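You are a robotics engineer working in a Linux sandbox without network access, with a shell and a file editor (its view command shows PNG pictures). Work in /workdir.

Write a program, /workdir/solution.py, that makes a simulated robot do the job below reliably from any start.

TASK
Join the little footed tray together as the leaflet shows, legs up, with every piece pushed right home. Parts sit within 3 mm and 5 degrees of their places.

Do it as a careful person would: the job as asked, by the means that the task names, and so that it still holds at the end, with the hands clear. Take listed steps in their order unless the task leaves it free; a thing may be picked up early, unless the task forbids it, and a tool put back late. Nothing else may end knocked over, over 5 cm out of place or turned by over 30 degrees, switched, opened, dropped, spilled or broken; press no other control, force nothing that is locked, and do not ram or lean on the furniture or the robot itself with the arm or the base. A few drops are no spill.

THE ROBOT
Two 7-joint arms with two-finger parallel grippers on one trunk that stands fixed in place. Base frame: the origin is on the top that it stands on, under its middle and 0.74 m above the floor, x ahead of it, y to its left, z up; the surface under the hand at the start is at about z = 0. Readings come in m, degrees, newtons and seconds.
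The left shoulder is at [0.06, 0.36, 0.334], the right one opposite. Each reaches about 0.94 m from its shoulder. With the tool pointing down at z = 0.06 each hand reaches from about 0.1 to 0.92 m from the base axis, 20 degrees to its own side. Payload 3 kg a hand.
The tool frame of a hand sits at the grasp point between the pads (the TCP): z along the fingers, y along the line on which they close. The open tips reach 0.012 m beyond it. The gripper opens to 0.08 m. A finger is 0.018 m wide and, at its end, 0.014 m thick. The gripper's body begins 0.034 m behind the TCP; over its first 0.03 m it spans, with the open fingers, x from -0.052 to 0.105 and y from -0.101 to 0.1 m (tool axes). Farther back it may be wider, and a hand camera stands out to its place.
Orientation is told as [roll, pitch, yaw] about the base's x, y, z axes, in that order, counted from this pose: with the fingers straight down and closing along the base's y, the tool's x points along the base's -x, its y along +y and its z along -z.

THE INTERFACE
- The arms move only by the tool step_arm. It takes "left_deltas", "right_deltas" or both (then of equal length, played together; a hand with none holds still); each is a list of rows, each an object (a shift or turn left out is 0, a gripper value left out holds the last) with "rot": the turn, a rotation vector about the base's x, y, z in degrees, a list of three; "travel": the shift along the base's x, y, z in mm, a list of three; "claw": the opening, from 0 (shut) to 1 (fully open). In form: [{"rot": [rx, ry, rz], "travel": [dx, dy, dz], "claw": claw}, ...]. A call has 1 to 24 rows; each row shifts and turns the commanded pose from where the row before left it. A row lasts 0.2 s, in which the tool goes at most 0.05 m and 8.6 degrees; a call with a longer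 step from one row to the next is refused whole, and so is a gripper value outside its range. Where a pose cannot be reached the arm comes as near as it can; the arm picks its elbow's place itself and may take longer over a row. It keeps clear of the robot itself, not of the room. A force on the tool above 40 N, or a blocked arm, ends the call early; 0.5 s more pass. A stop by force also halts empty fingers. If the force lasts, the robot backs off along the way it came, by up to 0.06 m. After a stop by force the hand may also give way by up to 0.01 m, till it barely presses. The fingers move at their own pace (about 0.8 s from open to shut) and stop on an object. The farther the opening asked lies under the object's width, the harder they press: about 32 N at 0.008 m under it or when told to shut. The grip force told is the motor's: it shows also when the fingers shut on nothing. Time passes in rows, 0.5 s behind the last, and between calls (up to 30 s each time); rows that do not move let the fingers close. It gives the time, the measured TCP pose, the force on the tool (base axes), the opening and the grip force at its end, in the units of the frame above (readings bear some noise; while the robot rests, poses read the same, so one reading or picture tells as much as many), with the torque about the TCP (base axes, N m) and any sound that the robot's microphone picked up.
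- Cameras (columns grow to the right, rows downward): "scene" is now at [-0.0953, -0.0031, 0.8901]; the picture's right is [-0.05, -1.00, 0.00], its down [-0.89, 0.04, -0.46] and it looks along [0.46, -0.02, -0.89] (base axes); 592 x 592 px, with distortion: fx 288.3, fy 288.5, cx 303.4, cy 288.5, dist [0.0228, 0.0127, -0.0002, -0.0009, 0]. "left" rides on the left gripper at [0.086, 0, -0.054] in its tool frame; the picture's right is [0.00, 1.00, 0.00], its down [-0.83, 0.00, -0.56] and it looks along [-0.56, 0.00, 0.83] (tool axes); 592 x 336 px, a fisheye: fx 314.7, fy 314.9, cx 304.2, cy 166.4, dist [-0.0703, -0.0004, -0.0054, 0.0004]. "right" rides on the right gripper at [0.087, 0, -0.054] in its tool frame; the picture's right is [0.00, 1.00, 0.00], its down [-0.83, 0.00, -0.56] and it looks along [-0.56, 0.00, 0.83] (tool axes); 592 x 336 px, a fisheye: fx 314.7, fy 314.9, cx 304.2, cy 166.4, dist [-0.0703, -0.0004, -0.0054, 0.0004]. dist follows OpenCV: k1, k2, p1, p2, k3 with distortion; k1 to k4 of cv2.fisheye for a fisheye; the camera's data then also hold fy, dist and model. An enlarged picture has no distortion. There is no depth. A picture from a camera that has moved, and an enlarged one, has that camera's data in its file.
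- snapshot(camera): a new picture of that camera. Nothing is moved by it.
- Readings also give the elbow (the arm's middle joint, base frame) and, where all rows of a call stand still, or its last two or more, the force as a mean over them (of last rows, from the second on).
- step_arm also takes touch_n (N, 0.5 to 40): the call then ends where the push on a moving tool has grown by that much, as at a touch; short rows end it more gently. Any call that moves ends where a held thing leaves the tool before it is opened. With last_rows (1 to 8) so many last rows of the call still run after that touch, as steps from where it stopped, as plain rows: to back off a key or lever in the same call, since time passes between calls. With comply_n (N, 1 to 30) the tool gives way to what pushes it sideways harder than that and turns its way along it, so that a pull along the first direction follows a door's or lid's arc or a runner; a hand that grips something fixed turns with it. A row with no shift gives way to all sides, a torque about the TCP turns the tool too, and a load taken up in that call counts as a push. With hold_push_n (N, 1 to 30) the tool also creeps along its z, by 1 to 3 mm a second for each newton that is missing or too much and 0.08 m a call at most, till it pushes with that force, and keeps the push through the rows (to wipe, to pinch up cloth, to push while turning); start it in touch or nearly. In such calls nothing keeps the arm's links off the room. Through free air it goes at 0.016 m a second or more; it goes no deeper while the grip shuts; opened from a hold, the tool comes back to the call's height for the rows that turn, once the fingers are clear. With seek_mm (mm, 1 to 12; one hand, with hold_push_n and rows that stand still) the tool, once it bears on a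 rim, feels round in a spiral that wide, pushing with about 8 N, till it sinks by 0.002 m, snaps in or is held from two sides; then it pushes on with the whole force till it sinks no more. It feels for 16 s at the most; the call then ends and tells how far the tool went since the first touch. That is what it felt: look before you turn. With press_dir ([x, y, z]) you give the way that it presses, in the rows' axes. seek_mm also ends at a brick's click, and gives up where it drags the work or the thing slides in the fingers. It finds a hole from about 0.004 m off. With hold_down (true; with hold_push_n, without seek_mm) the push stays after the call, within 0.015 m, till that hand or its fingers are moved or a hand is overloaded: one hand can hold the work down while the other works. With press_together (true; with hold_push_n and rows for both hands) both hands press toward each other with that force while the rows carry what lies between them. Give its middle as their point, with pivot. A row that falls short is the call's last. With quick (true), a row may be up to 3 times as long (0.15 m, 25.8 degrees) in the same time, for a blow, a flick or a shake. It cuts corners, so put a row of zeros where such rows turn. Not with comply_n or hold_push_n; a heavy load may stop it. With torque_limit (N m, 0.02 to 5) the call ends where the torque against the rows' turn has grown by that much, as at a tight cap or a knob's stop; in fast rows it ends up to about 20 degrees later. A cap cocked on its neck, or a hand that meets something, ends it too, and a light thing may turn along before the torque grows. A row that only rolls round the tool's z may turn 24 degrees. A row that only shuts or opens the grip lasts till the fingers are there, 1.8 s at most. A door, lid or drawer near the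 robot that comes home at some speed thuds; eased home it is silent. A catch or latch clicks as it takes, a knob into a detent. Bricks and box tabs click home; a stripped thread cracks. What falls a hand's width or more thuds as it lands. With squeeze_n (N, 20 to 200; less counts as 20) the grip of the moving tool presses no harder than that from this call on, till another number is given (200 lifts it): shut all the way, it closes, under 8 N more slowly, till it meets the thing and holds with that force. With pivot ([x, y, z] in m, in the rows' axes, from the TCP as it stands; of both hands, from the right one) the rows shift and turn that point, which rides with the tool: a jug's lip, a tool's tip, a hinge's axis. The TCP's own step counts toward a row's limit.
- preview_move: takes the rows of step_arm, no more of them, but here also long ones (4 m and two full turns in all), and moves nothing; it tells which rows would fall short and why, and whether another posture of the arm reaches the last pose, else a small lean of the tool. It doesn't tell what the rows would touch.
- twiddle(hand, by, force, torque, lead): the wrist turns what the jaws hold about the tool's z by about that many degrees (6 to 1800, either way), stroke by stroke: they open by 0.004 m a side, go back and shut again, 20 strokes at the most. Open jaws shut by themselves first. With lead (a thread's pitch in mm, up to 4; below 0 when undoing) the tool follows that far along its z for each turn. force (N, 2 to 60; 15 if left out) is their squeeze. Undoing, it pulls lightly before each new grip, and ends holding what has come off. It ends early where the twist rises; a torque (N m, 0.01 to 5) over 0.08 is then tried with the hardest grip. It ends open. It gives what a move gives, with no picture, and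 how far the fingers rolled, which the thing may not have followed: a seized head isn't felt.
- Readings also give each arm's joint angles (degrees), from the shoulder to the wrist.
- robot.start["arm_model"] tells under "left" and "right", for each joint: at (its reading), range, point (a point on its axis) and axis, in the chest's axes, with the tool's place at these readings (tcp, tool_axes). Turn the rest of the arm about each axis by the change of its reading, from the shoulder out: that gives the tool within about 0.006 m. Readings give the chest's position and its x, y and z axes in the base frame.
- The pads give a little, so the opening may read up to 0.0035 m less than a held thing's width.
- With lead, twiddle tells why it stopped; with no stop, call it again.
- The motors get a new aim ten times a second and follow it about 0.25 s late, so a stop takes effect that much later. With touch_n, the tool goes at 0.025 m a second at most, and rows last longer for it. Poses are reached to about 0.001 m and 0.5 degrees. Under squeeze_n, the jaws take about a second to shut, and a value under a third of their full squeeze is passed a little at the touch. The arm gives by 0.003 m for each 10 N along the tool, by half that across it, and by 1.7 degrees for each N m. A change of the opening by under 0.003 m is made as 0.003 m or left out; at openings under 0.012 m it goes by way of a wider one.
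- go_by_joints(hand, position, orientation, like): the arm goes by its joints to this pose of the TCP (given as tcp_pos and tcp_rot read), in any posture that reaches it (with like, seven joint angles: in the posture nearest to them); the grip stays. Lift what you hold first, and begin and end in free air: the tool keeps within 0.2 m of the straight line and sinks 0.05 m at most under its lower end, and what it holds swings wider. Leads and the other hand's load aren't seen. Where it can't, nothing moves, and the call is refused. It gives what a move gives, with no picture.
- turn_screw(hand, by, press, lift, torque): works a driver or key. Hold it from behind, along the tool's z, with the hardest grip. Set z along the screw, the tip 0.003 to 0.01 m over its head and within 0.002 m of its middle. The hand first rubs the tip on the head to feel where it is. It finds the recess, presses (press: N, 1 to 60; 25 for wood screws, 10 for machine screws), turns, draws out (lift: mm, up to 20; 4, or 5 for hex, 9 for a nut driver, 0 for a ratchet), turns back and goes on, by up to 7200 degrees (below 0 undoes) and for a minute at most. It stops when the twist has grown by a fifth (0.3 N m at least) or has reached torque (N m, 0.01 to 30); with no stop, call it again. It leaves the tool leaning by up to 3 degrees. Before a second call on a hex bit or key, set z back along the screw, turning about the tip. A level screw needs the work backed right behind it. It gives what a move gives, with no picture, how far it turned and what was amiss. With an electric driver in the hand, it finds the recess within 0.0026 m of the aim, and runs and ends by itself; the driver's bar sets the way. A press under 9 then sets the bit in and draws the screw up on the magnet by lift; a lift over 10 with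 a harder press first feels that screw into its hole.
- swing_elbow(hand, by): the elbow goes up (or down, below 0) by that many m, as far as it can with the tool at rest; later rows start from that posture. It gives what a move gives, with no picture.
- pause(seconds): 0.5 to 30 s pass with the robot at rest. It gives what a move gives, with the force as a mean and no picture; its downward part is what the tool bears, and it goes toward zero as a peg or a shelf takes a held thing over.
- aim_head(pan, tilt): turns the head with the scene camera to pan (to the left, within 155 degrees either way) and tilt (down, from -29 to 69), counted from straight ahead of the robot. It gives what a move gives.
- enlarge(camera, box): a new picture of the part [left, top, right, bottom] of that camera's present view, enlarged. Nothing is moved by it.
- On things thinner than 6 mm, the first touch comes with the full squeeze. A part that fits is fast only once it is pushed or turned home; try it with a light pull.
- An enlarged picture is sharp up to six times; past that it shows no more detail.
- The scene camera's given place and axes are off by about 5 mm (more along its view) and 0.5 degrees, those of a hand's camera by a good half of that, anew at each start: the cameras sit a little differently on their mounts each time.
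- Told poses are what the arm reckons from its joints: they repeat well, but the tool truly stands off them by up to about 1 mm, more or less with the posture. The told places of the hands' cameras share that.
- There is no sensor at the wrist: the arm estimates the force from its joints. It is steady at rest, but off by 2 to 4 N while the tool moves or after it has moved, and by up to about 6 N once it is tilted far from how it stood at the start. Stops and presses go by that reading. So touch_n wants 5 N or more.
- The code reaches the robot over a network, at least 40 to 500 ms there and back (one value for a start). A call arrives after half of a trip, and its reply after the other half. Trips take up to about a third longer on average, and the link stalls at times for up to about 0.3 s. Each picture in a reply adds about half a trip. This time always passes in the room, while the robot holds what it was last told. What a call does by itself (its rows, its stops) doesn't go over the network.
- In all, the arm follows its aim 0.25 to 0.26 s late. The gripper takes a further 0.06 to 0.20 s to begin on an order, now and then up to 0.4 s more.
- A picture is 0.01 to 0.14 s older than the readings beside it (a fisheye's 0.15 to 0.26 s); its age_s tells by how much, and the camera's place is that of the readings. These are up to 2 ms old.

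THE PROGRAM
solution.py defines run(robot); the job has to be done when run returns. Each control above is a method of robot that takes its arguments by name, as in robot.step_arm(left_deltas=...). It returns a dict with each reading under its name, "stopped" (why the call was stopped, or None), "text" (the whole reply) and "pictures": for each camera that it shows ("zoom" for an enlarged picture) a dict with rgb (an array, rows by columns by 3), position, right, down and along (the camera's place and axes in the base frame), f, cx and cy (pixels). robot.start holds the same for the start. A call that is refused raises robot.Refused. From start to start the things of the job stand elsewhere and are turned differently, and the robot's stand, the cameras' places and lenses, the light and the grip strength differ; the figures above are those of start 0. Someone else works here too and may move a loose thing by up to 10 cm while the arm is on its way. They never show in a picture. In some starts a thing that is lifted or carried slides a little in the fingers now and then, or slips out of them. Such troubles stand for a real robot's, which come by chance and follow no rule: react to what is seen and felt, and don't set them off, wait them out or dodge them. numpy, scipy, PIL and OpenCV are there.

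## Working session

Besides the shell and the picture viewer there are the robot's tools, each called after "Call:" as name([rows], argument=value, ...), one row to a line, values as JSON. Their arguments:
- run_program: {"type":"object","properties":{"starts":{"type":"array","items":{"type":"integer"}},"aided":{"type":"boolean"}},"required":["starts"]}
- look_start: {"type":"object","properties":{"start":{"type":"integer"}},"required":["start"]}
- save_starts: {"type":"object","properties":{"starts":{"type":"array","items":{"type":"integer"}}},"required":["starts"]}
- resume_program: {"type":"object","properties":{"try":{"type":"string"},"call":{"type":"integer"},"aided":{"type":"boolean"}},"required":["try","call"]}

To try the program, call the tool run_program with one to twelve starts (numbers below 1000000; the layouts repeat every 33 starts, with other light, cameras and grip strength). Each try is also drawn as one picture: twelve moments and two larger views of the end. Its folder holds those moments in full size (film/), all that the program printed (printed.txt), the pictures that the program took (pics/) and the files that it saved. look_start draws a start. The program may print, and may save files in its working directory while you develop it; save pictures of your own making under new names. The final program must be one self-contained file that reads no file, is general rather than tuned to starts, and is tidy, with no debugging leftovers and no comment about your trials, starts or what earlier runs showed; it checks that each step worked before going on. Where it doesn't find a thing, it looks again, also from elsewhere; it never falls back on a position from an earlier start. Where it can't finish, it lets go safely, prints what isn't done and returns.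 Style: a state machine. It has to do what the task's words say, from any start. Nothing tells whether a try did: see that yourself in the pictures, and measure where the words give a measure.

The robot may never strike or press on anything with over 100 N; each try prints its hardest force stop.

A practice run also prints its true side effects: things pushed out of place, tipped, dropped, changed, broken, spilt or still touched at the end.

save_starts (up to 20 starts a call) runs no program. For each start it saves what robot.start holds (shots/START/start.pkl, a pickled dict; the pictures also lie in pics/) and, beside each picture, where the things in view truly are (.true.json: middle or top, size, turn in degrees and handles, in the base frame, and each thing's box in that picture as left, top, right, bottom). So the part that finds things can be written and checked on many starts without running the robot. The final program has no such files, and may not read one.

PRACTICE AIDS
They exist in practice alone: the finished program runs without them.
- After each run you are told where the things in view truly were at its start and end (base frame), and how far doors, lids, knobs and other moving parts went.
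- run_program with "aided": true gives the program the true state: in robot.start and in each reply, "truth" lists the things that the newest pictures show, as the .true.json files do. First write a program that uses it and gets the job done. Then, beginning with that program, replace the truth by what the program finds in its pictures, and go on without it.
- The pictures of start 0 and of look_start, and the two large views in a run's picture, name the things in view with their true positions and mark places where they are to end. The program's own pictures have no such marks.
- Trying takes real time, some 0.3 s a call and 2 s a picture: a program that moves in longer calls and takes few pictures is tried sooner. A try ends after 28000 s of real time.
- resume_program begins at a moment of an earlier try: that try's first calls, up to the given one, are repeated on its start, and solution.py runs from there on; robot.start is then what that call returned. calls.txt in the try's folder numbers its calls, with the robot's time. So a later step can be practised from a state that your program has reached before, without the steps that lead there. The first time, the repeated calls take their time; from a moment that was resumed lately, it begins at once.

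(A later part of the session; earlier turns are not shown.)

```bash
cd /workdir && cat src/g_states.py
```

```text
# ---------------------------------------------------------------------------------------------
# The job, as a state machine: each state does one step, checks it and returns the next state
# ---------------------------------------------------------------------------------------------

MAX_SETBACKS = 40
# How far a thing that stays level, any piece (x along it) and a held piece (tool axes) may be
# off: most likely, and after a small push or slide.
LEVEL_DOUBTS = np.array([[0.8, 0.8, 0.6, 0.1, 0.1, 0.25], [5, 5, 0.8, 0.15, 0.15, 2.5]])
PIECE_DOUBTS = np.array([[0.8, 0.8, 0.7, 0.15, 0.1, 0.1], LOOSE_DOUBT])
GRIP_DOUBTS = np.array([[0.5, 0.4, 0.5, 0.1, 0.1, 0.1], [5, 0.5, 5, 0.5, 5, 0.5]])
# Where to aim, try after try, when a piece lands beside its joint: along and across the camera's view.
PROBES = ((0, 0), (1.3, 0), (-1.3, 0), (0, 0), (0, 1.3), (0, -1.3), (2.8, 0), (-2.8, 0),
          (1.5, 1.8), (-1.5, -1.8), (1.5, -1.8), (-1.5, 1.8))
HOVER = 220.0  # about how high the tool gets between a piece's stand and its seat
AHEAD = np.array([500.0, 0.0, 0.0])
SPOTS = [np.array([x, y, 20.0]) for x in (330, 620) for y in (-560, -280, 0, 280, 560)]


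class Assembler:
    def __init__(self, robot):
        self.rig, self.bench = Rig(robot), Bench()
        self.job = self.seat = self.origin = self.focus = self.leads = None
        self.setbacks = self.looks = self.misses = 0

    def run(self):
        state = self.survey
        while state:
            try:
                state = state()
            except Trouble as trouble:
                print(f'Setback: {trouble}.')
                self.setbacks += 1
                state = self.recover if self.setbacks < MAX_SETBACKS else self.finish

    # Getting about.

    def route(self, arm, start, goal):
        """Stops on the lowest clear way from one tool pose to another."""
        load = arm.held
        obstacles = [thing for thing in self.bench.obstacles(load) if thing is not TABLE]
        for height in np.arange(0 if load else SAFE_HEIGHT, PARK_HEIGHT + 60, 20):
            stops = [raised(start, height), raised(goal, height)]
            tools = np.array(stops[:1] + arm.way(stops[0], stops[1:], 30))
            if ((not load or clearance(load.shape, tools @ arm.grip, obstacles + [TABLE]) > LOAD_ROOM)
                    and clearance(fingers_shape(60), tools, obstacles) > TRAVEL_ROOM
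                    and arm.room(tools, obstacles) > TRAVEL_ROOM):
                break
        else:
            stops = [raised(start, 330), raised(goal, 330)]
        stops = [stop for before, stop in zip([start] + stops, stops + [goal]) if apart(before, stop).max() > 0.01]
        return stops or [goal]

    def travel(self, arm, goal, opening=None):
        arm.go(self.route(arm, arm.aim, goal), opening)

    def park(self, *arms):
        for arm in arms:
            if not arm.held and not arm.parked:
                stops = self.route(arm, arm.aim, arm.home)
                arm.go(stops if arm.reaches(stops) else [raised(arm.aim, PARK_HEIGHT)], FULL_OPENING)
                if arm.swivel > 15 or not arm.parked:
                    arm.straighten()

    def can_go(self, arm, *stops):
        """Gets the other hand out of the way and tells whether this one reaches the stops."""
        self.park(self.rig.other(arm))
        return arm.reaches(self.route(arm, arm.aim, stops[0]) + list(stops[1:]))

    # Looking.

    def look_around(self, point, distance=420.0, count=3, arm=None):
        """Views of a point from several directions, by the hand that gets round it best."""
        arms = sorted(self.rig.arms, key=lambda a: abs(np.linalg.norm((point - a.shoulder)[:2]) - 480))
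        views = []
        for arm in [arm] if arm else arms:
            self.park(*[arm] * (arm.swivel > MAX_SWIVEL))
            for tool in self.bench.viewpoints(arm, point, distance, count):
                if self.can_go(arm, tool):
                    self.travel(arm, tool, FULL_OPENING)
                    views.append(self.rig.hand_view(arm))
            if views:
                break
        return views

    def find(self, name, shape, likely):
        """Hunts for a standing thing with the head's camera, and then spot by spot with the hands'."""
        def views():
            self.park(*self.rig.arms)
            yield self.rig.scene_view(likely, 450)
            yield self.rig.scene_view()
            for spot in sorted(SPOTS, key=lambda spot: np.linalg.norm(spot - likely)):
                yield from self.look_around(spot, 460, 1)

        thing = Thing(name, shape, np.eye(4))
        for view in views():
            if hunt([view], thing, self.bench.things(), likely, 750) > (SEEN if self.setbacks else CLEAR):
                return thing
        raise Trouble(f'a {name} is not found')

    def tray_view(self):
        """The head camera's close view of the tray, aligned to it."""
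        view = self.rig.scene_view(self.bench.panel.middle + 70 * Z, 190)
        error = CameraError(view.shot_error, (1.5, 1.5, 1.5, 0.02, 0.02, 0.1))
        refine([view], self.bench.tray(), self.bench.things(), [error], (2.5, 1.5, 0.8))
        return view

    def locate(self, views, things, doubts, frame=None):
        """Follows things; if the fit is not clear, hunts around for a better one. Tells whether they are seen."""
        first = things[0]
        quality = follow(views, things, self.bench.things(), doubts, frame)
        if quality < (CLEAR if first not in self.bench.tray()[1:] else FAINT):
            rival = Piece(first.kind, first.pose) if isinstance(first, Piece) else Thing('', merged(things), first.pose)
            if hunt(views, rival, self.bench.things(*things), first.middle, 160) > max(SEEN, quality + 0.08):
                move_together(things, rival.pose)
                return True
        return quality > FAINT

    def locate_standing(self, views, things):
        move_together(things, levelled(things[0].pose))
        return self.locate(views, things, LEVEL_DOUBTS)

    def locate_piece(self, views, piece):
        return self.locate(views, [piece], PIECE_DOUBTS, piece.pose @ lengthwise(piece))

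    def locate_held(self, views, arm, doubts):
        """Measures how the piece sits in the fingers, where it may have slid or swung."""
        piece = arm.held
        quality = follow(views, [piece], self.bench.things(), doubts, arm.pose)
        if quality < CLEAR:
            needed = max(SEEN, quality + 0.08)
            for pitch, sink in itertools.product((0, -15, 15, -30, 30, -50, 50, -75, 75), (0, 12)):
                rival = Piece(piece.kind, shift(z=-sink) @ arm.pose @ turn(Y, pitch) @ arm.grip)
                rival_quality = track(views, [rival], self.bench.things(piece), 1.5 * doubts[-1], arm.pose)
                if rival_quality > needed:
                    piece.pose, quality, needed = rival.pose, rival_quality, rival_quality
        arm.note_grip()
        return quality > FAINT

    def review(self, views, centre):
        """Checks each thing that the views show well, and hunts around the centre for lost pieces."""
        bench = self.bench
        stocks = [stock for stock in map(bench.stocked, bench.boards) if len(stock) > 1]
        for things in [bench.tray()] + stocks:
            if exposure(views, things[0], bench.things()) > 0.7:
                self.locate_standing(views, things)
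        for piece in bench.pieces:
            if not piece.lost and exposure(views, piece, bench.things()) > 0.6:
                piece.lost = not self.locate_piece(views, piece)
                bench.book(piece, HOME if piece.place is None else 2 * HOME)
        for piece in sorted(bench.lost(), key=lambda piece: -np.ptp(piece.shape.corners, axis=0).max()):
            rivals = [Piece(piece.kind, where) for where in [piece.pose] * 2 + bench.vacancies(piece.kind)]
            qualities = [hunt(views, rivals[0], bench.things(), centre, 260)]
            qualities += [follow(views, [rival], bench.things(), PIECE_DOUBTS, rival.pose @ lengthwise(rival))
                          for rival in rivals[1:]]
            if max(qualities) > SEEN:
                piece.pose, piece.lost = rivals[np.argmax(qualities)].pose, False
                bench.book(piece)

    def leads_to(self, piece):
        """Spots where a lost piece may lie: what the head's camera suggests, then all of the table."""
        spots = sorted(SPOTS, key=lambda spot: np.linalg.norm(spot - piece.middle))
        for spot in [piece.middle * [1, 1, 0]] + spots:
            self.park(*self.rig.arms)
            rival = Piece(piece.kind, piece.pose)
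            if hunt([self.rig.scene_view(spot, 220)], rival, self.bench.things(), spot, 260) > SEEN:
                piece.pose = rival.pose
                yield piece.middle
        yield from spots

    # The states: finding out where things are.

    def survey(self):
        """Finds the leaflet's stand, the panel and the two boards."""
        rig, bench = self.rig, self.bench
        for arm in rig.arms:
            arm.go([raised(arm.aim, PARK_HEIGHT), arm.home], FULL_OPENING)
        leaflet = Thing('leaflet', LEAFLET, np.eye(4))
        for point in (None, 0.4 * AHEAD):
            if not bench.leaflet and hunt([rig.scene_view(point, 400)], leaflet, [], 0.6 * AHEAD, 750) > SEEN:
                bench.leaflet = leaflet
        bench.panel = self.find('panel', PANEL, AHEAD)
        bench.boards.append(self.find('board', LOADED_BOARD, bench.panel.middle))
        bench.boards.append(self.find('board', LOADED_BOARD, 2 * bench.panel.middle - bench.boards[0].middle))
        return self.calibrate

    def calibrate(self):
        """Adjusts the cameras' mounts and the standing things to views from all cameras, and finds the pieces."""
        rig, bench = self.rig, self.bench
        self.park(*rig.arms)
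        whole, views = rig.scene_view(), [rig.scene_view(bench.panel.middle, 480)]
        centres = [transform(board.pose, np.array([0, 35, 10])) for board in bench.boards]
        looks = [self.look_around(centre) for centre in centres]
        views += sum(looks, [])
        for arm in rig.arms:
            if not any(view.mount_error is arm.mount_error for view in views):
                views += self.look_around(bench.panel.middle, arm=arm)
        things = [bench.panel] + bench.boards
        adjust(views, things, bench.things(), [rig.scene_error] + [arm.mount_error for arm in rig.arms])
        if min(agreement(views, [thing], bench.things()) for thing in things) < FAINT:
            raise Trouble('the pictures do not agree')
        if bench.leaflet:
            track([whole], [bench.leaflet], bench.things(), STANDING_DOUBT)
        for board in bench.boards:
            board.shape = BOARD
            bench.pieces += [Piece(kind, board.pose @ where) for kind in LEAFLET_ORDER for where in kind.shelf]
        for board, look, centre in zip(bench.boards, looks, centres):
            bench.pieces.append(Piece(RUNNER, board.pose @ RUNNER_REST, lost=True))
            self.review(look, centre)
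        return self.choose

    def search(self):
        """Looks closely at the spot in doubt."""
        centre = self.focus * [1, 1, 0] + 20 * Z
        self.review(self.look_around(centre), centre)
        return self.choose

    def sweep(self):
        """Follows the next lead to a lost piece."""
        self.focus = next(self.leads, None)
        return self.finish if self.focus is None else self.search

    # The states: taking a piece.

    def choose(self):
        """Picks the next piece in the leaflet's order, and the hand and the grasp for it."""
        bench, arms = self.bench, self.rig.arms
        kind = bench.next_kind()
        if kind is None:
            return self.inspect
        if self.setbacks >= MAX_SETBACKS:
            return self.finish
        for piece in bench.lost(kind):
            self.leads = self.leads or self.leads_to(piece)
            return self.sweep
        self.leads = None
        self.park(*[arm for arm in arms if arm.swivel > MAX_SWIVEL])
        strays, pieces = bench.strays(), bench.loose(kind)
        others = [piece for piece in pieces if piece not in strays]
        for job in itertools.chain(bench.jobs(arms, strays), bench.jobs(arms, others)):
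            tool, target = job.grasp.tool, job.target
            if self.can_go(job.arm, stand_off(tool), tool, raised(tool, HOVER), raised(target, HOVER), target):
                self.job = job
                return self.approach
        self.focus = pieces[0].middle
        raise Trouble(f'no hand can take a {kind.name}')

    def approach(self):
        """Stops short of the piece and looks where exactly it is."""
        arm, piece, grasp = self.job[:3]
        self.focus, expected = piece.middle, piece.pose
        piece.failures += 1
        self.travel(arm, stand_off(grasp.tool), FULL_OPENING)
        piece.lost = not self.locate([self.rig.hand_view(arm)], [piece], LEVEL_DOUBTS)
        if piece.lost or (apart(expected @ lengthwise(piece), piece.pose @ lengthwise(piece)) > (2.5, 4)).any():
            self.focus = piece.middle
            raise Trouble(f'the {piece.name} is not where it was')
        self.job = self.job._replace(grasp=grasp._replace(tool=piece.pose @ inverse(expected) @ grasp.tool))
        return self.grasp if grasp.hold else self.drag

    def grasp(self):
        """Takes the piece and lifts it; one that already sits in its joint is only pressed home."""
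        arm, piece, grasp = self.job[:3]
        arm.go([stand_off(grasp.tool)], grasp.opening)
        self.close_on(arm, piece, grasp)
        self.looks = self.misses = 0
        self.origin, self.seat = piece.pose, self.bench.seat_of(piece, piece.kind.bite)
        if self.seat:
            return self.press
        if arm.feel(shift(z=20) @ arm.aim, force=12):
            raise Trouble(f'the {piece.name} does not come up')
        return self.carry

    def close_on(self, arm, piece, grasp):
        """Goes in from the stand-off and shuts the fingers, which square the piece up between them."""
        if arm.feel(grasp.tool) and apart(arm.pose, grasp.tool)[0] > 3:
            raise Trouble(f'the fingers met something on the way to the {piece.name}')
        arm.set_opening(0)
        if not -3.5 < arm.gap - grasp.hold.width < 6:
            arm.set_opening(grasp.opening)
            raise Trouble(f'the fingers missed the {piece.name}')
        arm.held, arm.hold = piece, grasp.hold
        arm.note_grip()
        point, axis = transform(arm.grip, grasp.hold.point), arm.grip[:3, :3] @ grasp.hold.axis
        aligned = axis * [0, 1, 1] if arm.askew else np.sign(axis[1]) * Y
        arm.grip = shift(*point * [1, 0, 1]) @ swing(axis, aligned) @ shift(*-point) @ arm.grip
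        piece.pose = arm.pose @ arm.grip

    def let_go(self, arm):
        arm.held = None
        arm.set_opening(arm.gap + 14)
        arm.feel(arm.aim @ shift(z=-35), force=15)
        arm.go([arm.aim @ shift(z=-45)], FULL_OPENING)

    # The states: joining a piece.

    def hover_pose(self, height):
        """The tool's pose that holds the piece that high above its seat."""
        return self.bench.panel.pose @ shift(z=height) @ self.seat.goal @ inverse(self.job.arm.grip)

    def height_left(self):
        middle = self.job.piece.shape.middle
        return (self.job.piece.middle - transform(self.bench.panel.pose @ self.seat.goal, middle))[2]

    def carry(self):
        """Brings the held piece over a seat, or to whatever detour it needs."""
        arm, piece, place = self.job.arm, self.job.piece, self.job.place
        if piece.kind is not self.bench.next_kind() or self.looks > len(PROBES) + 4:
            return self.set_down
        for self.seat, _ in up_to(8, self.bench.placements(arm, piece, arm.grip, arm.gap, place)):
            hover = raised(self.hover_pose(piece.kind.entry + 20), SAFE_HEIGHT)
            if not arm.askew and self.can_go(arm, hover, self.hover_pose(0)):
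                self.job = self.job._replace(place=self.seat.place)
                self.travel(arm, hover)
                return self.line_up
        return self.hand_over

    def line_up(self):
        """Measures the held piece and the tray in one picture."""
        arm, piece = self.job.arm, self.job.piece
        self.focus, before = self.bench.panel.middle, self.hover_pose(0)
        self.looks += 1
        views = [self.rig.hand_view(arm)]
        if not self.locate_standing(views, self.bench.tray()):
            raise Trouble('the tray is not where it was')
        if not self.locate_held(views + [self.tray_view()], arm, GRIP_DOUBTS):
            self.looks += 4
            raise Trouble(f'the {piece.name} is not in the fingers as it was')
        return self.carry if (apart(before, self.hover_pose(0)) > (4, 2.5)).any() else self.insert

    def insert(self):
        """Lowers the piece into its joint by feel."""
        arm, piece = self.job.arm, self.job.piece
        panel, entry = self.bench.panel.pose, piece.kind.entry
        along, across = PROBES[self.misses % len(PROBES)]
        probe = shift(*turn(Z, heading(arm.pose[:3, :3] @ HAND_CAMERA_AXIS))[:3, :3] @ (along, across, 0))
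        above, lined_up = (probe @ self.hover_pose(entry + height) for height in (12, 3))
        # A leg comes down a little outside its corner, to pass the aprons' ends.
        leeway = shift(*panel[:3, :3] @ (np.sign(self.seat.goal[:3, 3]) * [2.5, 2.5, 0] * (piece.kind is LEG)))
        arm.go([leeway @ raised(above, arm.aim[2, 3])])
        if not arm.feel(leeway @ above):
            arm.go([above, lined_up], step=5.0)
            lag = difference(piece.pose, lined_up @ arm.grip) * [1, 1, 0, 0, 0, 1]
            lined_up = displaced(lined_up @ arm.grip, 0.7 * lag) @ inverse(arm.grip)
            arm.play([lined_up], pressing=True)
            arm.feel(shift(z=-entry - 4.5) @ lined_up, step=2.0 if entry < 20 else 3.0, force=9)
        return self.press if self.height_left() < piece.kind.bite else self.withdraw

    def press(self):
        """Pushes the piece right home."""
        arm = self.job.arm
        if self.height_left() > 2.0:
            arm.feel(shift(z=-self.height_left() - 5) @ arm.aim, step=2.0, force=20)
        if self.height_left() > 2.5:
            return self.withdraw
        arm.play(line_between(arm.aim, shift(z=-3) @ arm.aim, 1.0), pressing=True)
        return self.release

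    def withdraw(self):
        """Lifts a piece that did not go in, for another try."""
        arm, piece = self.job.arm, self.job.piece
        self.misses += 1
        arm.feel(shift(z=max(piece.kind.entry - self.height_left(), 0) + 8) @ arm.aim, force=15)
        if arm.empty:
            raise Trouble(f'the {piece.name} slipped out')
        return self.carry

    def release(self):
        """Lets go, backs off and looks whether the piece sits right home."""
        arm, piece = self.job.arm, self.job.piece
        arm.play(line_between(arm.aim, arm.pose, 2.0), pressing=True)
        self.let_go(arm)
        self.focus, piece.pose = self.bench.panel.middle, self.bench.panel.pose @ self.seat.goal
        piece.place = self.seat.place
        views = [self.rig.hand_view(arm)]
        seen = self.locate_standing(views, self.bench.tray()) and self.locate_piece(views + [self.tray_view()], piece)
        self.bench.book(piece)
        if not seen or piece.place is None:
            raise Trouble(f'the {piece.name} does not look home')
        print(f'Joined a {piece.name}.')
        return self.choose

    # The states: detours and setbacks.

    def hand_over(self):
        """Passes the piece to the other hand, which takes it the way it has to go in."""
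        giver, piece = self.job.arm, self.job.piece
        taker = self.rig.other(giver)
        ways = [] if giver.askew else self.bench.handovers(giver, taker, piece, giver.grip, giver.gap)
        for where, grasp in up_to(6, ways):
            waiting = grasp.tool @ shift(z=-90)
            if self.can_go(giver, where @ inverse(giver.grip)) and self.can_go(taker, waiting, grasp.tool):
                break
        else:
            return self.set_down
        self.looks += 3
        self.travel(giver, where @ inverse(giver.grip))
        self.travel(taker, waiting, FULL_OPENING)
        views = [self.rig.hand_view(giver), self.rig.hand_view(taker)]
        if not self.locate_held(views, giver, GRIP_DOUBTS + [1, 1, 1, 3, 1, 1]):
            raise Trouble(f'the {piece.name} is not in the fingers as it was')
        grasp = grasp._replace(tool=piece.pose @ inverse(where) @ grasp.tool)
        taker.go([grasp.tool @ shift(z=-60)], grasp.opening)
        self.close_on(taker, piece, grasp)
        self.job = Job(taker, piece, grasp)
        self.let_go(giver)
        self.park(giver)
        return self.carry

    def set_down(self):
        """Lays the held piece on a free spot, or else back where it was."""
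        arm, piece = self.job.arm, self.job.piece
        self.setbacks += 1
        for tool in [*up_to(8, self.bench.free_spots(arm, piece, arm.grip, arm.gap)), self.origin @ inverse(arm.grip)]:
            above = shift(z=70) @ tool
            if arm.room([tool], self.bench.obstacles(piece)) > 0 and self.can_go(arm, above, tool):
                self.travel(arm, above)
                arm.feel(shift(z=-4) @ tool, step=4.0, force=6)
                self.let_go(arm)
                self.focus = piece.middle
                return self.search
        raise Trouble(f'there is no spot for the {piece.name}')

    def drag(self):
        """Draws a piece that the fingers cannot get round out into the open, under their tips."""
        arm, piece, grasp, target, _ = self.job
        self.setbacks += 1
        move = shift(*(target - grasp.tool)[:2, 3])
        arm.go([raised(grasp.tool, SAFE_HEIGHT)], 0)
        if arm.feel(shift(z=-6) @ grasp.tool, force=6):
            pressed = shift(z=-2) @ arm.aim
            arm.play([pressed] * 2, pressing=True)
            arm.play(line_between(pressed, move @ pressed, 5.0), pressing=True, touch_n=14)
        arm.feel(raised(arm.aim, SAFE_HEIGHT), force=20)
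        piece.pose = move @ piece.pose
        self.focus = piece.middle
        return self.search

    def recover(self):
        """After a setback: backs the empty hands off, and looks again."""
        for arm in self.rig.arms:
            if arm.held and arm.empty:
                self.focus, arm.held.lost, arm.held = arm.held.middle, True, None
            if not arm.held and arm.pose[2, 3] < 300:
                arm.feel(arm.aim @ shift(z=-50), force=20)
        if not self.bench.pieces:
            self.bench = Bench()
            return self.survey
        return self.step_aside if any(arm.held for arm in self.rig.arms) else self.search

    def step_aside(self):
        """Takes the held piece back over where it came from, so that the head's camera sees the tray."""
        arm = self.job.arm
        self.park(self.rig.other(arm))
        arm.feel(raised(arm.aim, SAFE_HEIGHT + 50), force=15)
        self.travel(arm, raised(self.job.grasp.tool, SAFE_HEIGHT + 50))
        self.locate_standing([self.rig.scene_view(self.bench.panel.middle, 300)], self.bench.tray())
        return self.carry

    def inspect(self):
        """Looks at the whole tray from three sides."""
        self.focus = self.bench.panel.middle
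        self.review(self.look_around(self.focus + 50 * Z, 380), self.focus)
        return self.choose if self.bench.next_kind() else self.finish

    def finish(self):
        """Lays down what is still held, takes the hands away and reports."""
        for arm in self.rig.arms:
            with suppress(Trouble):
                if arm.held:
                    self.set_down()
            with suppress(Trouble):
                self.park(arm)
        joined = Counter(piece.kind for piece in self.bench.pieces if piece.place is not None)
        missing = [f'{len(kind.places) - joined[kind]} x {kind.name}' for kind in LEAFLET_ORDER
                   if joined[kind] < len(kind.places)]
        print('Not joined: ' + ', '.join(missing) if missing else 'The tray is joined.')


def run(robot):
    Assembler(robot).run()
```

```bash
cd /workdir && cat src/c_vision.py src/d_hunt.py
```

```text
# ---------------------------------------------------------------------------------------------
# Pictures, and fitting the models to them
# ---------------------------------------------------------------------------------------------

# Agreements of a fitted thing with the pictures: enough to keep believing in a pose, enough to
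# take up a new one, and enough to look no further.
FAINT, SEEN, CLEAR = 0.33, 0.45, 0.58
MOUNT_DOUBT = np.array([4, 4, 5, 0.5, 0.5, 0.5])  # of a camera's told pose, in its own axes
SHOT_DOUBT = np.array([0.5, 0.5, 0.5, 0.07, 0.07, 0.07])  # what differs from picture to picture


def camera_pose(picture):
    axes = np.transpose([picture[name] for name in ('right', 'down', 'along')])
    return pose(np.array(picture['position']) * 1000, Rotation.from_matrix(axes).as_matrix())


def undistorted(picture):
    """The picture as a pinhole camera would take it: colours, valid pixels, focal length, centre."""
    rgb, focal = picture['rgb'], picture['f']
    centre = np.array([picture['cx'], picture['cy']])
    size, valid = np.array(rgb.shape[1::-1]), np.ones(rgb.shape[:2], np.uint8)
    if picture.get('model') not in ('fisheye', 'radial'):
        return rgb, valid, focal, centre
    fisheye = picture['model'] == 'fisheye'
    border = np.array([90, 24]) * fisheye
    lens = np.array([[focal, 0, centre[0]], [0, picture['fy'], centre[1]], [0, 0, 1]])
    centre = centre + border
    pinhole = np.array([[focal, 0, centre[0]], [0, focal, centre[1]], [0, 0, 1]])
    make_maps = cv2.fisheye.initUndistortRectifyMap if fisheye else cv2.initUndistortRectifyMap
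    maps = make_maps(lens, np.array(picture['dist'], float), np.eye(3), pinhole,
                     tuple(int(n) for n in size + 2 * border), cv2.CV_32FC1)
    rgb = cv2.remap(rgb, *maps, cv2.INTER_CUBIC, borderMode=cv2.BORDER_REPLICATE)
    return rgb, cv2.remap(valid, *maps, cv2.INTER_NEAREST), focal, centre


class View:
    """A picture with its camera's pose. The mount error is shared by all views of a camera."""

    def __init__(self, picture, mount_error, screens=()):
        rgb, valid, self.focal, self.centre = undistorted(picture)
        self.told = camera_pose(picture)
        self.mount_error, self.shot_error = mount_error, np.zeros(6)
        self.screens = list(screens)  # parts of the robot that hide things
        self.valid = cv2.erode(valid, np.ones((7, 7), np.uint8), borderValue=0).astype(np.float32)
        rgb = rgb.astype(np.float32)
        redness = np.log(cv2.GaussianBlur(rgb, (0, 0), 0.8) + 12) @ np.float32([1, -1.6, 0.6])
        counts, steps = np.histogram(redness, 22, (-0.14, 0.08))
        self.image = np.dstack([rgb, redness - np.float32(steps[counts.argmax()] + 0.005)])

    @property
    def pose(self):
        return self.told @ motion(self.mount_error + self.shot_error)

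    def project(self, points):
        local = transform(inverse(self.pose), points)
        return local[..., :2] / np.maximum(local[..., 2:], 1) * self.focal + self.centre

    def rays(self, pixels):
        local = np.c_[(pixels - self.centre) / self.focal, np.ones(len(pixels))]
        return unit(local) @ self.pose[:3, :3].T


def lookup(image, pixels, border=cv2.BORDER_CONSTANT):
    """The image's values at an array (rows, columns, 2) of pixel positions."""
    if not pixels.size:
        return np.zeros(pixels.shape[:2] + image.shape[2:])
    return cv2.remap(image, pixels.astype(np.float32), None, cv2.INTER_LINEAR, borderMode=border)


class Edges:
    """The edge points of some things that a view can see, and the picture's edges near each."""

    PEAKS = 8

    def __init__(self, view, things, scenery):
        self.view, self.things = view, things
        points = np.concatenate([transform(t.pose, t.shape.points) for t in things])
        tangents = np.concatenate([t.shape.tangents @ t.pose[:3, :3].T for t in things])
        owners = np.concatenate([np.full(len(t.shape.points), n) for n, t in enumerate(things)])
        slacks = np.array([t.shape.slack for t in things])[owners]
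        solids = things + [t for t in scenery if t not in things] + view.screens
        eye = view.pose[:3, 3]
        ranges, rays = np.linalg.norm(points - eye, axis=1), unit(points - eye)
        across = np.cross(rays, tangents)
        seen = (lookup(view.valid, view.project(points)[None])[0] > 0.99) & (rays @ view.pose[:3, 2] > 0.3)
        seen &= (np.linalg.norm(across, axis=1) > 0.2) & (points[:, 2] > -3)
        seen[seen] = cast(eye, rays[seen], solids)[0] > (ranges - slacks)[seen]
        self.points, self.tangents, self.owners = points[seen], tangents[seen], owners[seen]
        across = unit(across[seen])
        self.pixels = view.project(self.points)
        along = unit(view.project(self.points + 0.1 * self.tangents) - self.pixels)
        normal = along[:, ::-1] * [1, -1]
        scale = ((view.project(self.points + 0.1 * across) - self.pixels) * normal).sum(1, keepdims=True) * 10
        stride = np.hypot(1, 0.25 * scale)  # a pixel, or more where rounded corners show up close
        self.along, self.normal = along * stride, normal * stride
        self.gradient = across * scale / stride  # strides along the normal for each mm of shift
        self.tones = [cast(eye, view.rays(self.pixels + side * self.normal), solids)[1] for side in (-2, 2)]
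        self.offsets = self.strengths = None

    def jacobian(self, frame):
        """Strides that each point moves along its normal for a twist about the given frame."""
        moments = np.radians(np.cross(self.points - frame[:3, 3], self.gradient))
        return np.c_[self.gradient @ frame[:3, :3], moments @ frame[:3, :3]]

    def scan(self, reach):
        """Finds the strongest edges along each normal; those with the wrong colours count less."""
        steps = np.arange(-int(reach) - 4, int(reach) + 4.1, 0.5)
        line = self.pixels[:, None] + self.normal[:, None] * steps[:, None]
        profile = np.mean([lookup(self.view.image, line + side * self.along[:, None], cv2.BORDER_REPLICATE)
                           for side in (-2, -1, 0, 1, 2)], 0)
        rgb, redness = profile[..., :3], profile[..., 3]
        slope = np.linalg.norm(rgb[:, 7:-4] - rgb[:, 4:-7], axis=2)
        slope = (slope[:, 1:] + slope[:, :-1]) / 2
        left, middle, right = slope[:, :-2], slope[:, 1:-1], slope[:, 2:]
        offsets = steps[7:-7] + 0.25 * (left - right) / np.minimum(left - 2 * middle + right, -1e-6)
        contrast = middle / (rgb[:, 7:-7].mean(2) + 40)
        strengths = contrast ** 2 / (contrast ** 2 + 0.13 ** 2) * (middle > left) * (middle >= right)
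        before, after = redness[:, 2:-12], redness[:, 12:-2]
        first, second = (tone[:, None] for tone in self.tones)
        fitting = np.select(
            [np.abs(first - second) == 1, np.maximum(first, second) == RED, first + second == PLAIN],
            [ramp((before - after) * (first - second), -0.03, 0.08), ramp(np.maximum(before, after), 0.03, 0.14),
             1 - ramp(np.maximum(before, after), 0.08, 0.2)], 1.0)
        strengths = strengths * (0.12 + 0.88 * fitting)
        best = np.argsort(-strengths, axis=1)[:, :self.PEAKS]
        self.offsets, self.strengths = (np.take_along_axis(a, best, 1) for a in (offsets, strengths))

    def likelihoods(self, moved, blur):
        return self.strengths * np.exp(-0.5 * np.minimum(((self.offsets - moved[:, None]) / blur) ** 2, 60))


class Shifting:
    """Unknown: a rigid motion of some things, with its doubt along and about the frame's axes."""

    def __init__(self, things, doubt, frame=None):
        self.things, self.doubt, self.value = things, np.array(doubt, float), np.zeros(6)
        self.frame = shift(*things[0].middle) if frame is None else frame

    def jacobian(self, edges):
        moved = np.array([thing in self.things for thing in edges.things])[edges.owners]
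        return edges.jacobian(self.frame) * moved[:, None] if moved.any() else None

    def advance(self, step):
        change = self.frame @ motion(step) @ inverse(self.frame)
        for thing in self.things:
            thing.pose = change @ thing.pose
        self.frame, self.value = change @ self.frame, self.value + step


class CameraError:
    """Unknown: the error of a camera's mount or of a single shot (value is that very array)."""

    def __init__(self, value, doubt):
        self.value, self.doubt = value, np.array(doubt, float)

    def jacobian(self, edges):
        view = edges.view
        return -edges.jacobian(view.pose) if self.value is view.mount_error or self.value is view.shot_error else None

    def advance(self, step):
        self.value += step


def climb(score, starts, steps, rounds, rng):
    """Random hill climbing from many starts at once; gives the results, best first."""
    for number in range(rounds):
        noise = rng.normal(size=(len(starts), 12, 6)) * steps * 0.82 ** number
        noise *= rng.random(noise.shape) < 0.6
        noise[:, 0] = 0
        trials = starts[:, None] + noise
        scores = score(trials.reshape(-1, 6)).reshape(len(starts), -1)
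        starts = trials[np.arange(len(starts)), scores.argmax(1)]
    return starts[np.argsort(-scores.max(1))]


def visible_edges(views, things, scenery):
    return [edges for edges in (Edges(view, things, scenery) for view in views) if len(edges.points)]


def search(views, things, scenery, unknown, share):
    """Finds the best value of one unknown within a share of its doubt."""
    rng, spread, terms = np.random.default_rng(0), unknown.doubt * share, []
    for edges in visible_edges(views, things, scenery):
        jacobian = unknown.jacobian(edges)
        if jacobian is None:
            continue
        reach = int(np.clip(2.5 * np.percentile(np.linalg.norm(jacobian * spread, axis=1), 85), 4, 70))
        edges.scan(reach)
        chosen = rng.permutation(len(jacobian))[:350]
        table = np.transpose([edges.likelihoods(np.full(len(jacobian), step), max(1, reach / 16)).max(1)
                              for step in range(-reach, reach + 1)])
        terms.append((jacobian[chosen], np.pad(table[chosen], ((0, 0), (1, 1))), reach))
    if not terms:
        return

    def score(steps):
        total = sum(table[np.arange(len(table)), np.clip(steps @ jacobian.T + reach + 1.5, 0, 2 * reach + 2)
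                          .astype(int)].mean(1) for jacobian, table, reach in terms)
        return total / len(terms) - 0.004 * (((steps + unknown.value) / unknown.doubt) ** 2).sum(1)

    starts = np.r_[np.zeros((1, 6)), rng.normal(size=(2500, 6)) * spread * rng.uniform(0.2, 1.3, (2500, 1))]
    starts = starts[np.argsort(-score(starts))[:24]]
    unknown.advance(climb(score, starts, spread * 0.4, 14, rng)[0])


def refine(views, things, scenery, unknowns, blurs=(1.5, 0.8)):
    """Adjusts all the unknowns together, each edge point drawn to the picture's edges near it."""
    stiffness = np.concatenate([unknown.doubt for unknown in unknowns]) ** -2.0
    for blur in blurs:
        terms = []
        for edges in visible_edges(views, things, scenery):
            edges.scan(3 * blur + 1)
            parts = [(n, unknown.jacobian(edges)) for n, unknown in enumerate(unknowns)]
            parts = [(np.arange(6) + 6 * n, jacobian) for n, jacobian in parts if jacobian is not None]
            if parts:
                terms.append((edges, np.concatenate([p[0] for p in parts]), np.hstack([p[1] for p in parts])))
        values, step = np.concatenate([unknown.value for unknown in unknowns]), np.zeros(len(stiffness))
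        for width in np.linspace(blur, 0.6 * blur, 6):
            matrix, vector = np.diag(stiffness), -stiffness * values
            for edges, columns, jacobian in terms:
                shares = edges.likelihoods(jacobian @ step[columns], width)
                shares /= shares.sum(1, keepdims=True) + 0.25
                matrix[np.ix_(columns, columns)] += jacobian.T * shares.sum(1) @ jacobian
                vector[columns] += jacobian.T @ (shares * edges.offsets).sum(1)
            step = np.linalg.solve(matrix, vector)
        for unknown, part in zip(unknowns, step.reshape(-1, 6)):
            unknown.advance(part)


def agreement(views, things, scenery):
    """How well the pictures show the things at their poses, 0 to 1; edges of each direction count alike."""
    matches, directions = [], []
    for edges in visible_edges(views, things, scenery):
        edges.scan(3)
        matches.append(edges.likelihoods(np.zeros(len(edges.points)), 1.1).max(1))
        directions.append(np.abs(edges.tangents @ things[0].pose[:3, :3]).argmax(1))
    if not matches:
        return 0.0
    matches, directions = np.concatenate(matches), np.concatenate(directions)
    counts, sums = np.bincount(directions, minlength=3), np.bincount(directions, matches, 3)
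    weights = np.minimum(counts, 15 * len(views))
    return float(weights @ (sums / np.maximum(counts, 1)) / max(weights.sum(), 15))


def exposure(views, thing, scenery):
    """How much of the thing the views should show: edge points seen, for each that it has."""
    sharp = sum(ramp(np.linalg.norm(edges.gradient, axis=1), 0.3, 0.8).sum()
                for edges in visible_edges(views, [thing], scenery))
    return sharp / len(thing.shape.points)


def fit(views, things, scenery, unknown):
    """Searches and refines one unknown."""
    for share in (1.0, 0.3):
        search(views, things, scenery, unknown, share)
    refine(views, things, scenery, [unknown])


def track(views, things, scenery, doubt, frame=None):
    """Moves the things together to where the pictures show them; gives their agreement."""
    fit(views, things, scenery, Shifting(things, doubt, frame))
    return agreement(views, things, scenery)


def follow(views, things, scenery, doubts, frame=None):
    """Tracks things that have most likely stayed put: a wider doubt has to fit clearly better."""
    before, results = things[0].pose, []
    for rank, doubt in enumerate(doubts):
        quality = track(views, things, scenery, doubt, frame)
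        if rank == 0 or quality > SEEN:
            results.append((quality - 0.06 * rank, quality, things[0].pose))
        move_together(things, before)
    _, quality, where = max(results, key=lambda result: result[0])
    if quality > FAINT:
        move_together(things, where)
    return quality


def adjust(views, things, scenery, mounts):
    """Fits the cameras' mounts and the poses of some standing things to all the views together."""
    for thing in things:
        thing.pose = levelled(thing.pose)
    for view in views:
        fit([view], things, scenery, CameraError(view.shot_error, (9, 9, 6, 0.6, 0.6, 0.8)))
    unknowns = [CameraError(mount, MOUNT_DOUBT) for mount in mounts]
    unknowns += [CameraError(view.shot_error, SHOT_DOUBT) for view in views]
    unknowns += [Shifting([thing], (30, 30, 0.05, 0.02, 0.02, 5)) for thing in things]
    refine(views, things, scenery, unknowns, (3.0, 2.0, 1.2, 0.8))


# ---------------------------------------------------------------------------------------------
# Finding a thing whose pose is not known
# ---------------------------------------------------------------------------------------------

STANDING_DOUBT = np.array([6, 6, 1.0, 0.2, 0.2, 2])  # of a thing that stands flat on the table
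LOOSE_DOUBT = np.array([3, 3, 3, 5, 2.5, 2])  # of a piece that lies anyhow; x runs along the piece


class Clues:
    """What a view shows beyond the known things: red (or grey) patches, and edges with their directions."""

    def __init__(self, view, known, red):
        self.view = view
        height, width = view.valid.shape
        pixels = np.stack(np.meshgrid(np.arange(0, width, 2), np.arange(0, height, 2)), -1) + 0.5
        rays, eye = view.rays(pixels.reshape(-1, 2)), view.pose[:3, 3]

        def mask(flags):
            coarse = cv2.dilate(flags.reshape(pixels.shape[:2]).astype(np.float32), np.ones((3, 3)))
            return cv2.resize(coarse, (width, height))

        unhidden = view.valid * (1 - mask(np.isfinite(cast(eye, rays, view.screens)[0])))
        rgb = cv2.GaussianBlur(view.image[..., :3], (0, 0), 1.0)
        colour = ramp(view.image[..., 3], 0.05, 0.2) if red else ramp((rgb[..., 2] + 1) / (rgb[..., 0] + 12), 0.72, 0.84)
        colour = (2 * colour - 1) * (1 - mask(cast(eye, rays, known)[1] > PLAIN))
        across, down = (np.gradient(rgb, axis=axis) / (rgb.mean(2, keepdims=True) + 40) for axis in (1, 0))
        xx, yy, xy = (across * across).sum(2), (down * down).sum(2), (across * down).sum(2)
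        lines = np.dstack([yy - xx, -2 * xy]) / (xx + yy + 0.04 ** 2)[..., None]
        novel = np.ones_like(unhidden)
        for edges in visible_edges([view], known, []) if known else []:
            for pixel, along in zip(edges.pixels, edges.along):
                cv2.line(novel, *(tuple(int(n) for n in pixel + side * along) for side in (-9, 9)), 0.0, 5)
        self.map = cv2.GaussianBlur(np.dstack([colour, lines * novel[..., None]]).astype(np.float32)
                                    * unhidden[..., None], (0, 0), 1.5)

    def edge_samples(self, count, rng):
        """Pairs of rays through random edge pixels and their neighbours along the edge."""
        weights = np.linalg.norm(self.map[..., 1:], axis=2) ** 3 + 1e-9
        weights *= 0.05 + (cv2.dilate(self.map[..., 0], np.ones((7, 7))) > 0.5)
        rows, columns = np.unravel_index(rng.choice(weights.size, count, p=weights.ravel() / weights.sum()),
                                         weights.shape)
        angles = np.arctan2(self.map[rows, columns, 2], self.map[rows, columns, 1]) / 2
        pixels = np.c_[columns, rows]
        return self.view.rays(pixels), self.view.rays(pixels + np.c_[np.cos(angles), np.sin(angles)])

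    def support(self, inner, starts, ends):
        """Evidence for each of many poses, given its inner points and short bits of its edges."""
        pixels = self.view.project(starts)
        along = unit(self.view.project(ends) - pixels)
        lines = lookup(self.map, pixels)
        score = 1.5 * (lines[..., 1] * (2 * along[..., 0] ** 2 - 1)
                       + lines[..., 2] * 2 * along[..., 0] * along[..., 1]).mean(1)
        return score + lookup(self.map, self.view.project(inner))[..., 0].mean(1)


def inner_points(shape, count, rng):
    """Random points within the blocks that give the shape its colour."""
    volumes = (shape.high - shape.low).prod(1) * (shape.tones == shape.tones.max())
    chosen = rng.choice(len(volumes), count, p=volumes / volumes.sum())
    return rng.uniform(shape.low[chosen], shape.high[chosen])


def guesses(views, thing, known, centre, radius, count=8):
    """Likely poses of a thing within a radius of a point. Pieces may lie anyhow, others stand flat."""
    rng, shape, loose = np.random.default_rng(0), thing.shape, isinstance(thing, Piece)
    clues = [Clues(view, known, RED in shape.tones) for view in views]
    model = lengthwise(thing)
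    chosen = rng.choice(len(shape.points), 90)
    inner, corners, starts, ends = (
        transform(inverse(model), points) for points in
        (inner_points(shape, 50, rng), shape.corners, shape.points[chosen], (shape.points + shape.tangents)[chosen]))

    def placed(states, points):
        axes = Rotation.from_euler('xyz', states[:, 3:], degrees=True).as_matrix()
        return (points @ axes.transpose(0, 2, 1) + states[:, None, :3]).astype(np.float32)

    def score(states):
        sets = [placed(states, points) for points in (inner, starts, ends)]
        sunk = np.maximum(-placed(states, corners)[..., 2].min(1) - 2, 0)
        return np.mean([clue.support(*sets) for clue in clues], 0) - 0.1 * sunk

    seeds = []
    for clue in clues:
        number = 60000 // len(clues)
        states, eye = np.zeros((number, 6)), clue.view.pose[:3, 3]
        if loose:
            anyhow = rng.random((3, number)) < 0.35
            states[:, 3] = 90 * rng.integers(4, size=number) + anyhow[0] * rng.uniform(-45, 45, number)
            states[:, 4] = anyhow[1] * rng.normal(0, 12, number)
            if thing.kind.long_axis is Z:
                states[:, 4] += rng.choice([0, 0, -90, 90], number)
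            states[:, 2] = np.where(anyhow[2], rng.exponential(30, number), rng.choice([0, 8, 16, 20], number))
        states[:, 2] -= placed(states * [0, 0, 0, 1, 1, 1], corners)[..., 2].min(1)
        pick = rng.integers(len(starts), size=number)
        tilts = Rotation.from_euler('xyz', states[:, 3:], degrees=True)
        spot, tangent = tilts.apply(starts[pick]), tilts.apply((ends - starts)[pick])
        hit, beside = (eye + rays * ((states[:, 2] + spot[:, 2] - eye[2]) / np.minimum(rays[:, 2], -0.05))[:, None]
                       for rays in clue.edge_samples(number, rng))
        states[:, 5] = heading((beside - hit).T) - heading(tangent.T) + rng.choice([0, 180], number)
        states[:, :2] = (hit - Rotation.from_euler('z', states[:, 5:], degrees=True).apply(spot))[:, :2]
        seeds.append(states[np.linalg.norm(states[:, :2] - centre[:2], axis=1) < radius])
    seeds = rng.permutation(np.concatenate(seeds))[:15000]
    if not len(seeds):
        return []
    steps = np.array([6, 6, 4, 10, 3, 3]) if loose else np.array([10, 10, 0, 0, 0, 3])
    found = []
    for state in climb(score, seeds[np.argsort(-score(seeds))[:120]], steps, 14, rng):
        where = pose(state[:3], Rotation.from_euler('xyz', state[3:], degrees=True).as_matrix()) @ inverse(model)
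        if len(found) < count and not any(coincide(thing, where, other) for other in found):
            found.append(where)
    return found


def lengthwise(thing):
    """The frame, in the thing's own, that lies at its middle with x along its length."""
    return shift(*thing.shape.middle) @ swing(X, thing.kind.long_axis if isinstance(thing, Piece) else X)


def coincide(thing, first, second, distance=8.0, angle=10.0):
    """Whether two poses of a thing look alike, given its symmetry."""
    symmetries = thing.kind.symmetries if isinstance(thing, Piece) else HALF_TURNS[:1 + (thing.shape is PANEL)]
    middle = shift(*thing.shape.middle)
    return any((apart(first @ spin @ middle, second @ middle) < (distance, angle)).all() for spin in symmetries)


def hunt(views, thing, known, centre, radius):
    """Puts the thing at the best pose that the views offer and gives its agreement with them."""
    best, best_pose = 0.0, thing.pose
    for where in guesses(views, thing, known, centre, radius):
        thing.pose = where
        if isinstance(thing, Piece):
            quality = track(views, [thing], known, LOOSE_DOUBT, where @ lengthwise(thing))
        else:
            quality = track(views, [thing], known, STANDING_DOUBT)
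        if quality > best and clearance(thing.shape, thing.pose, known) > -5:
            best, best_pose = quality, thing.pose
    thing.pose = best_pose
    return best
```

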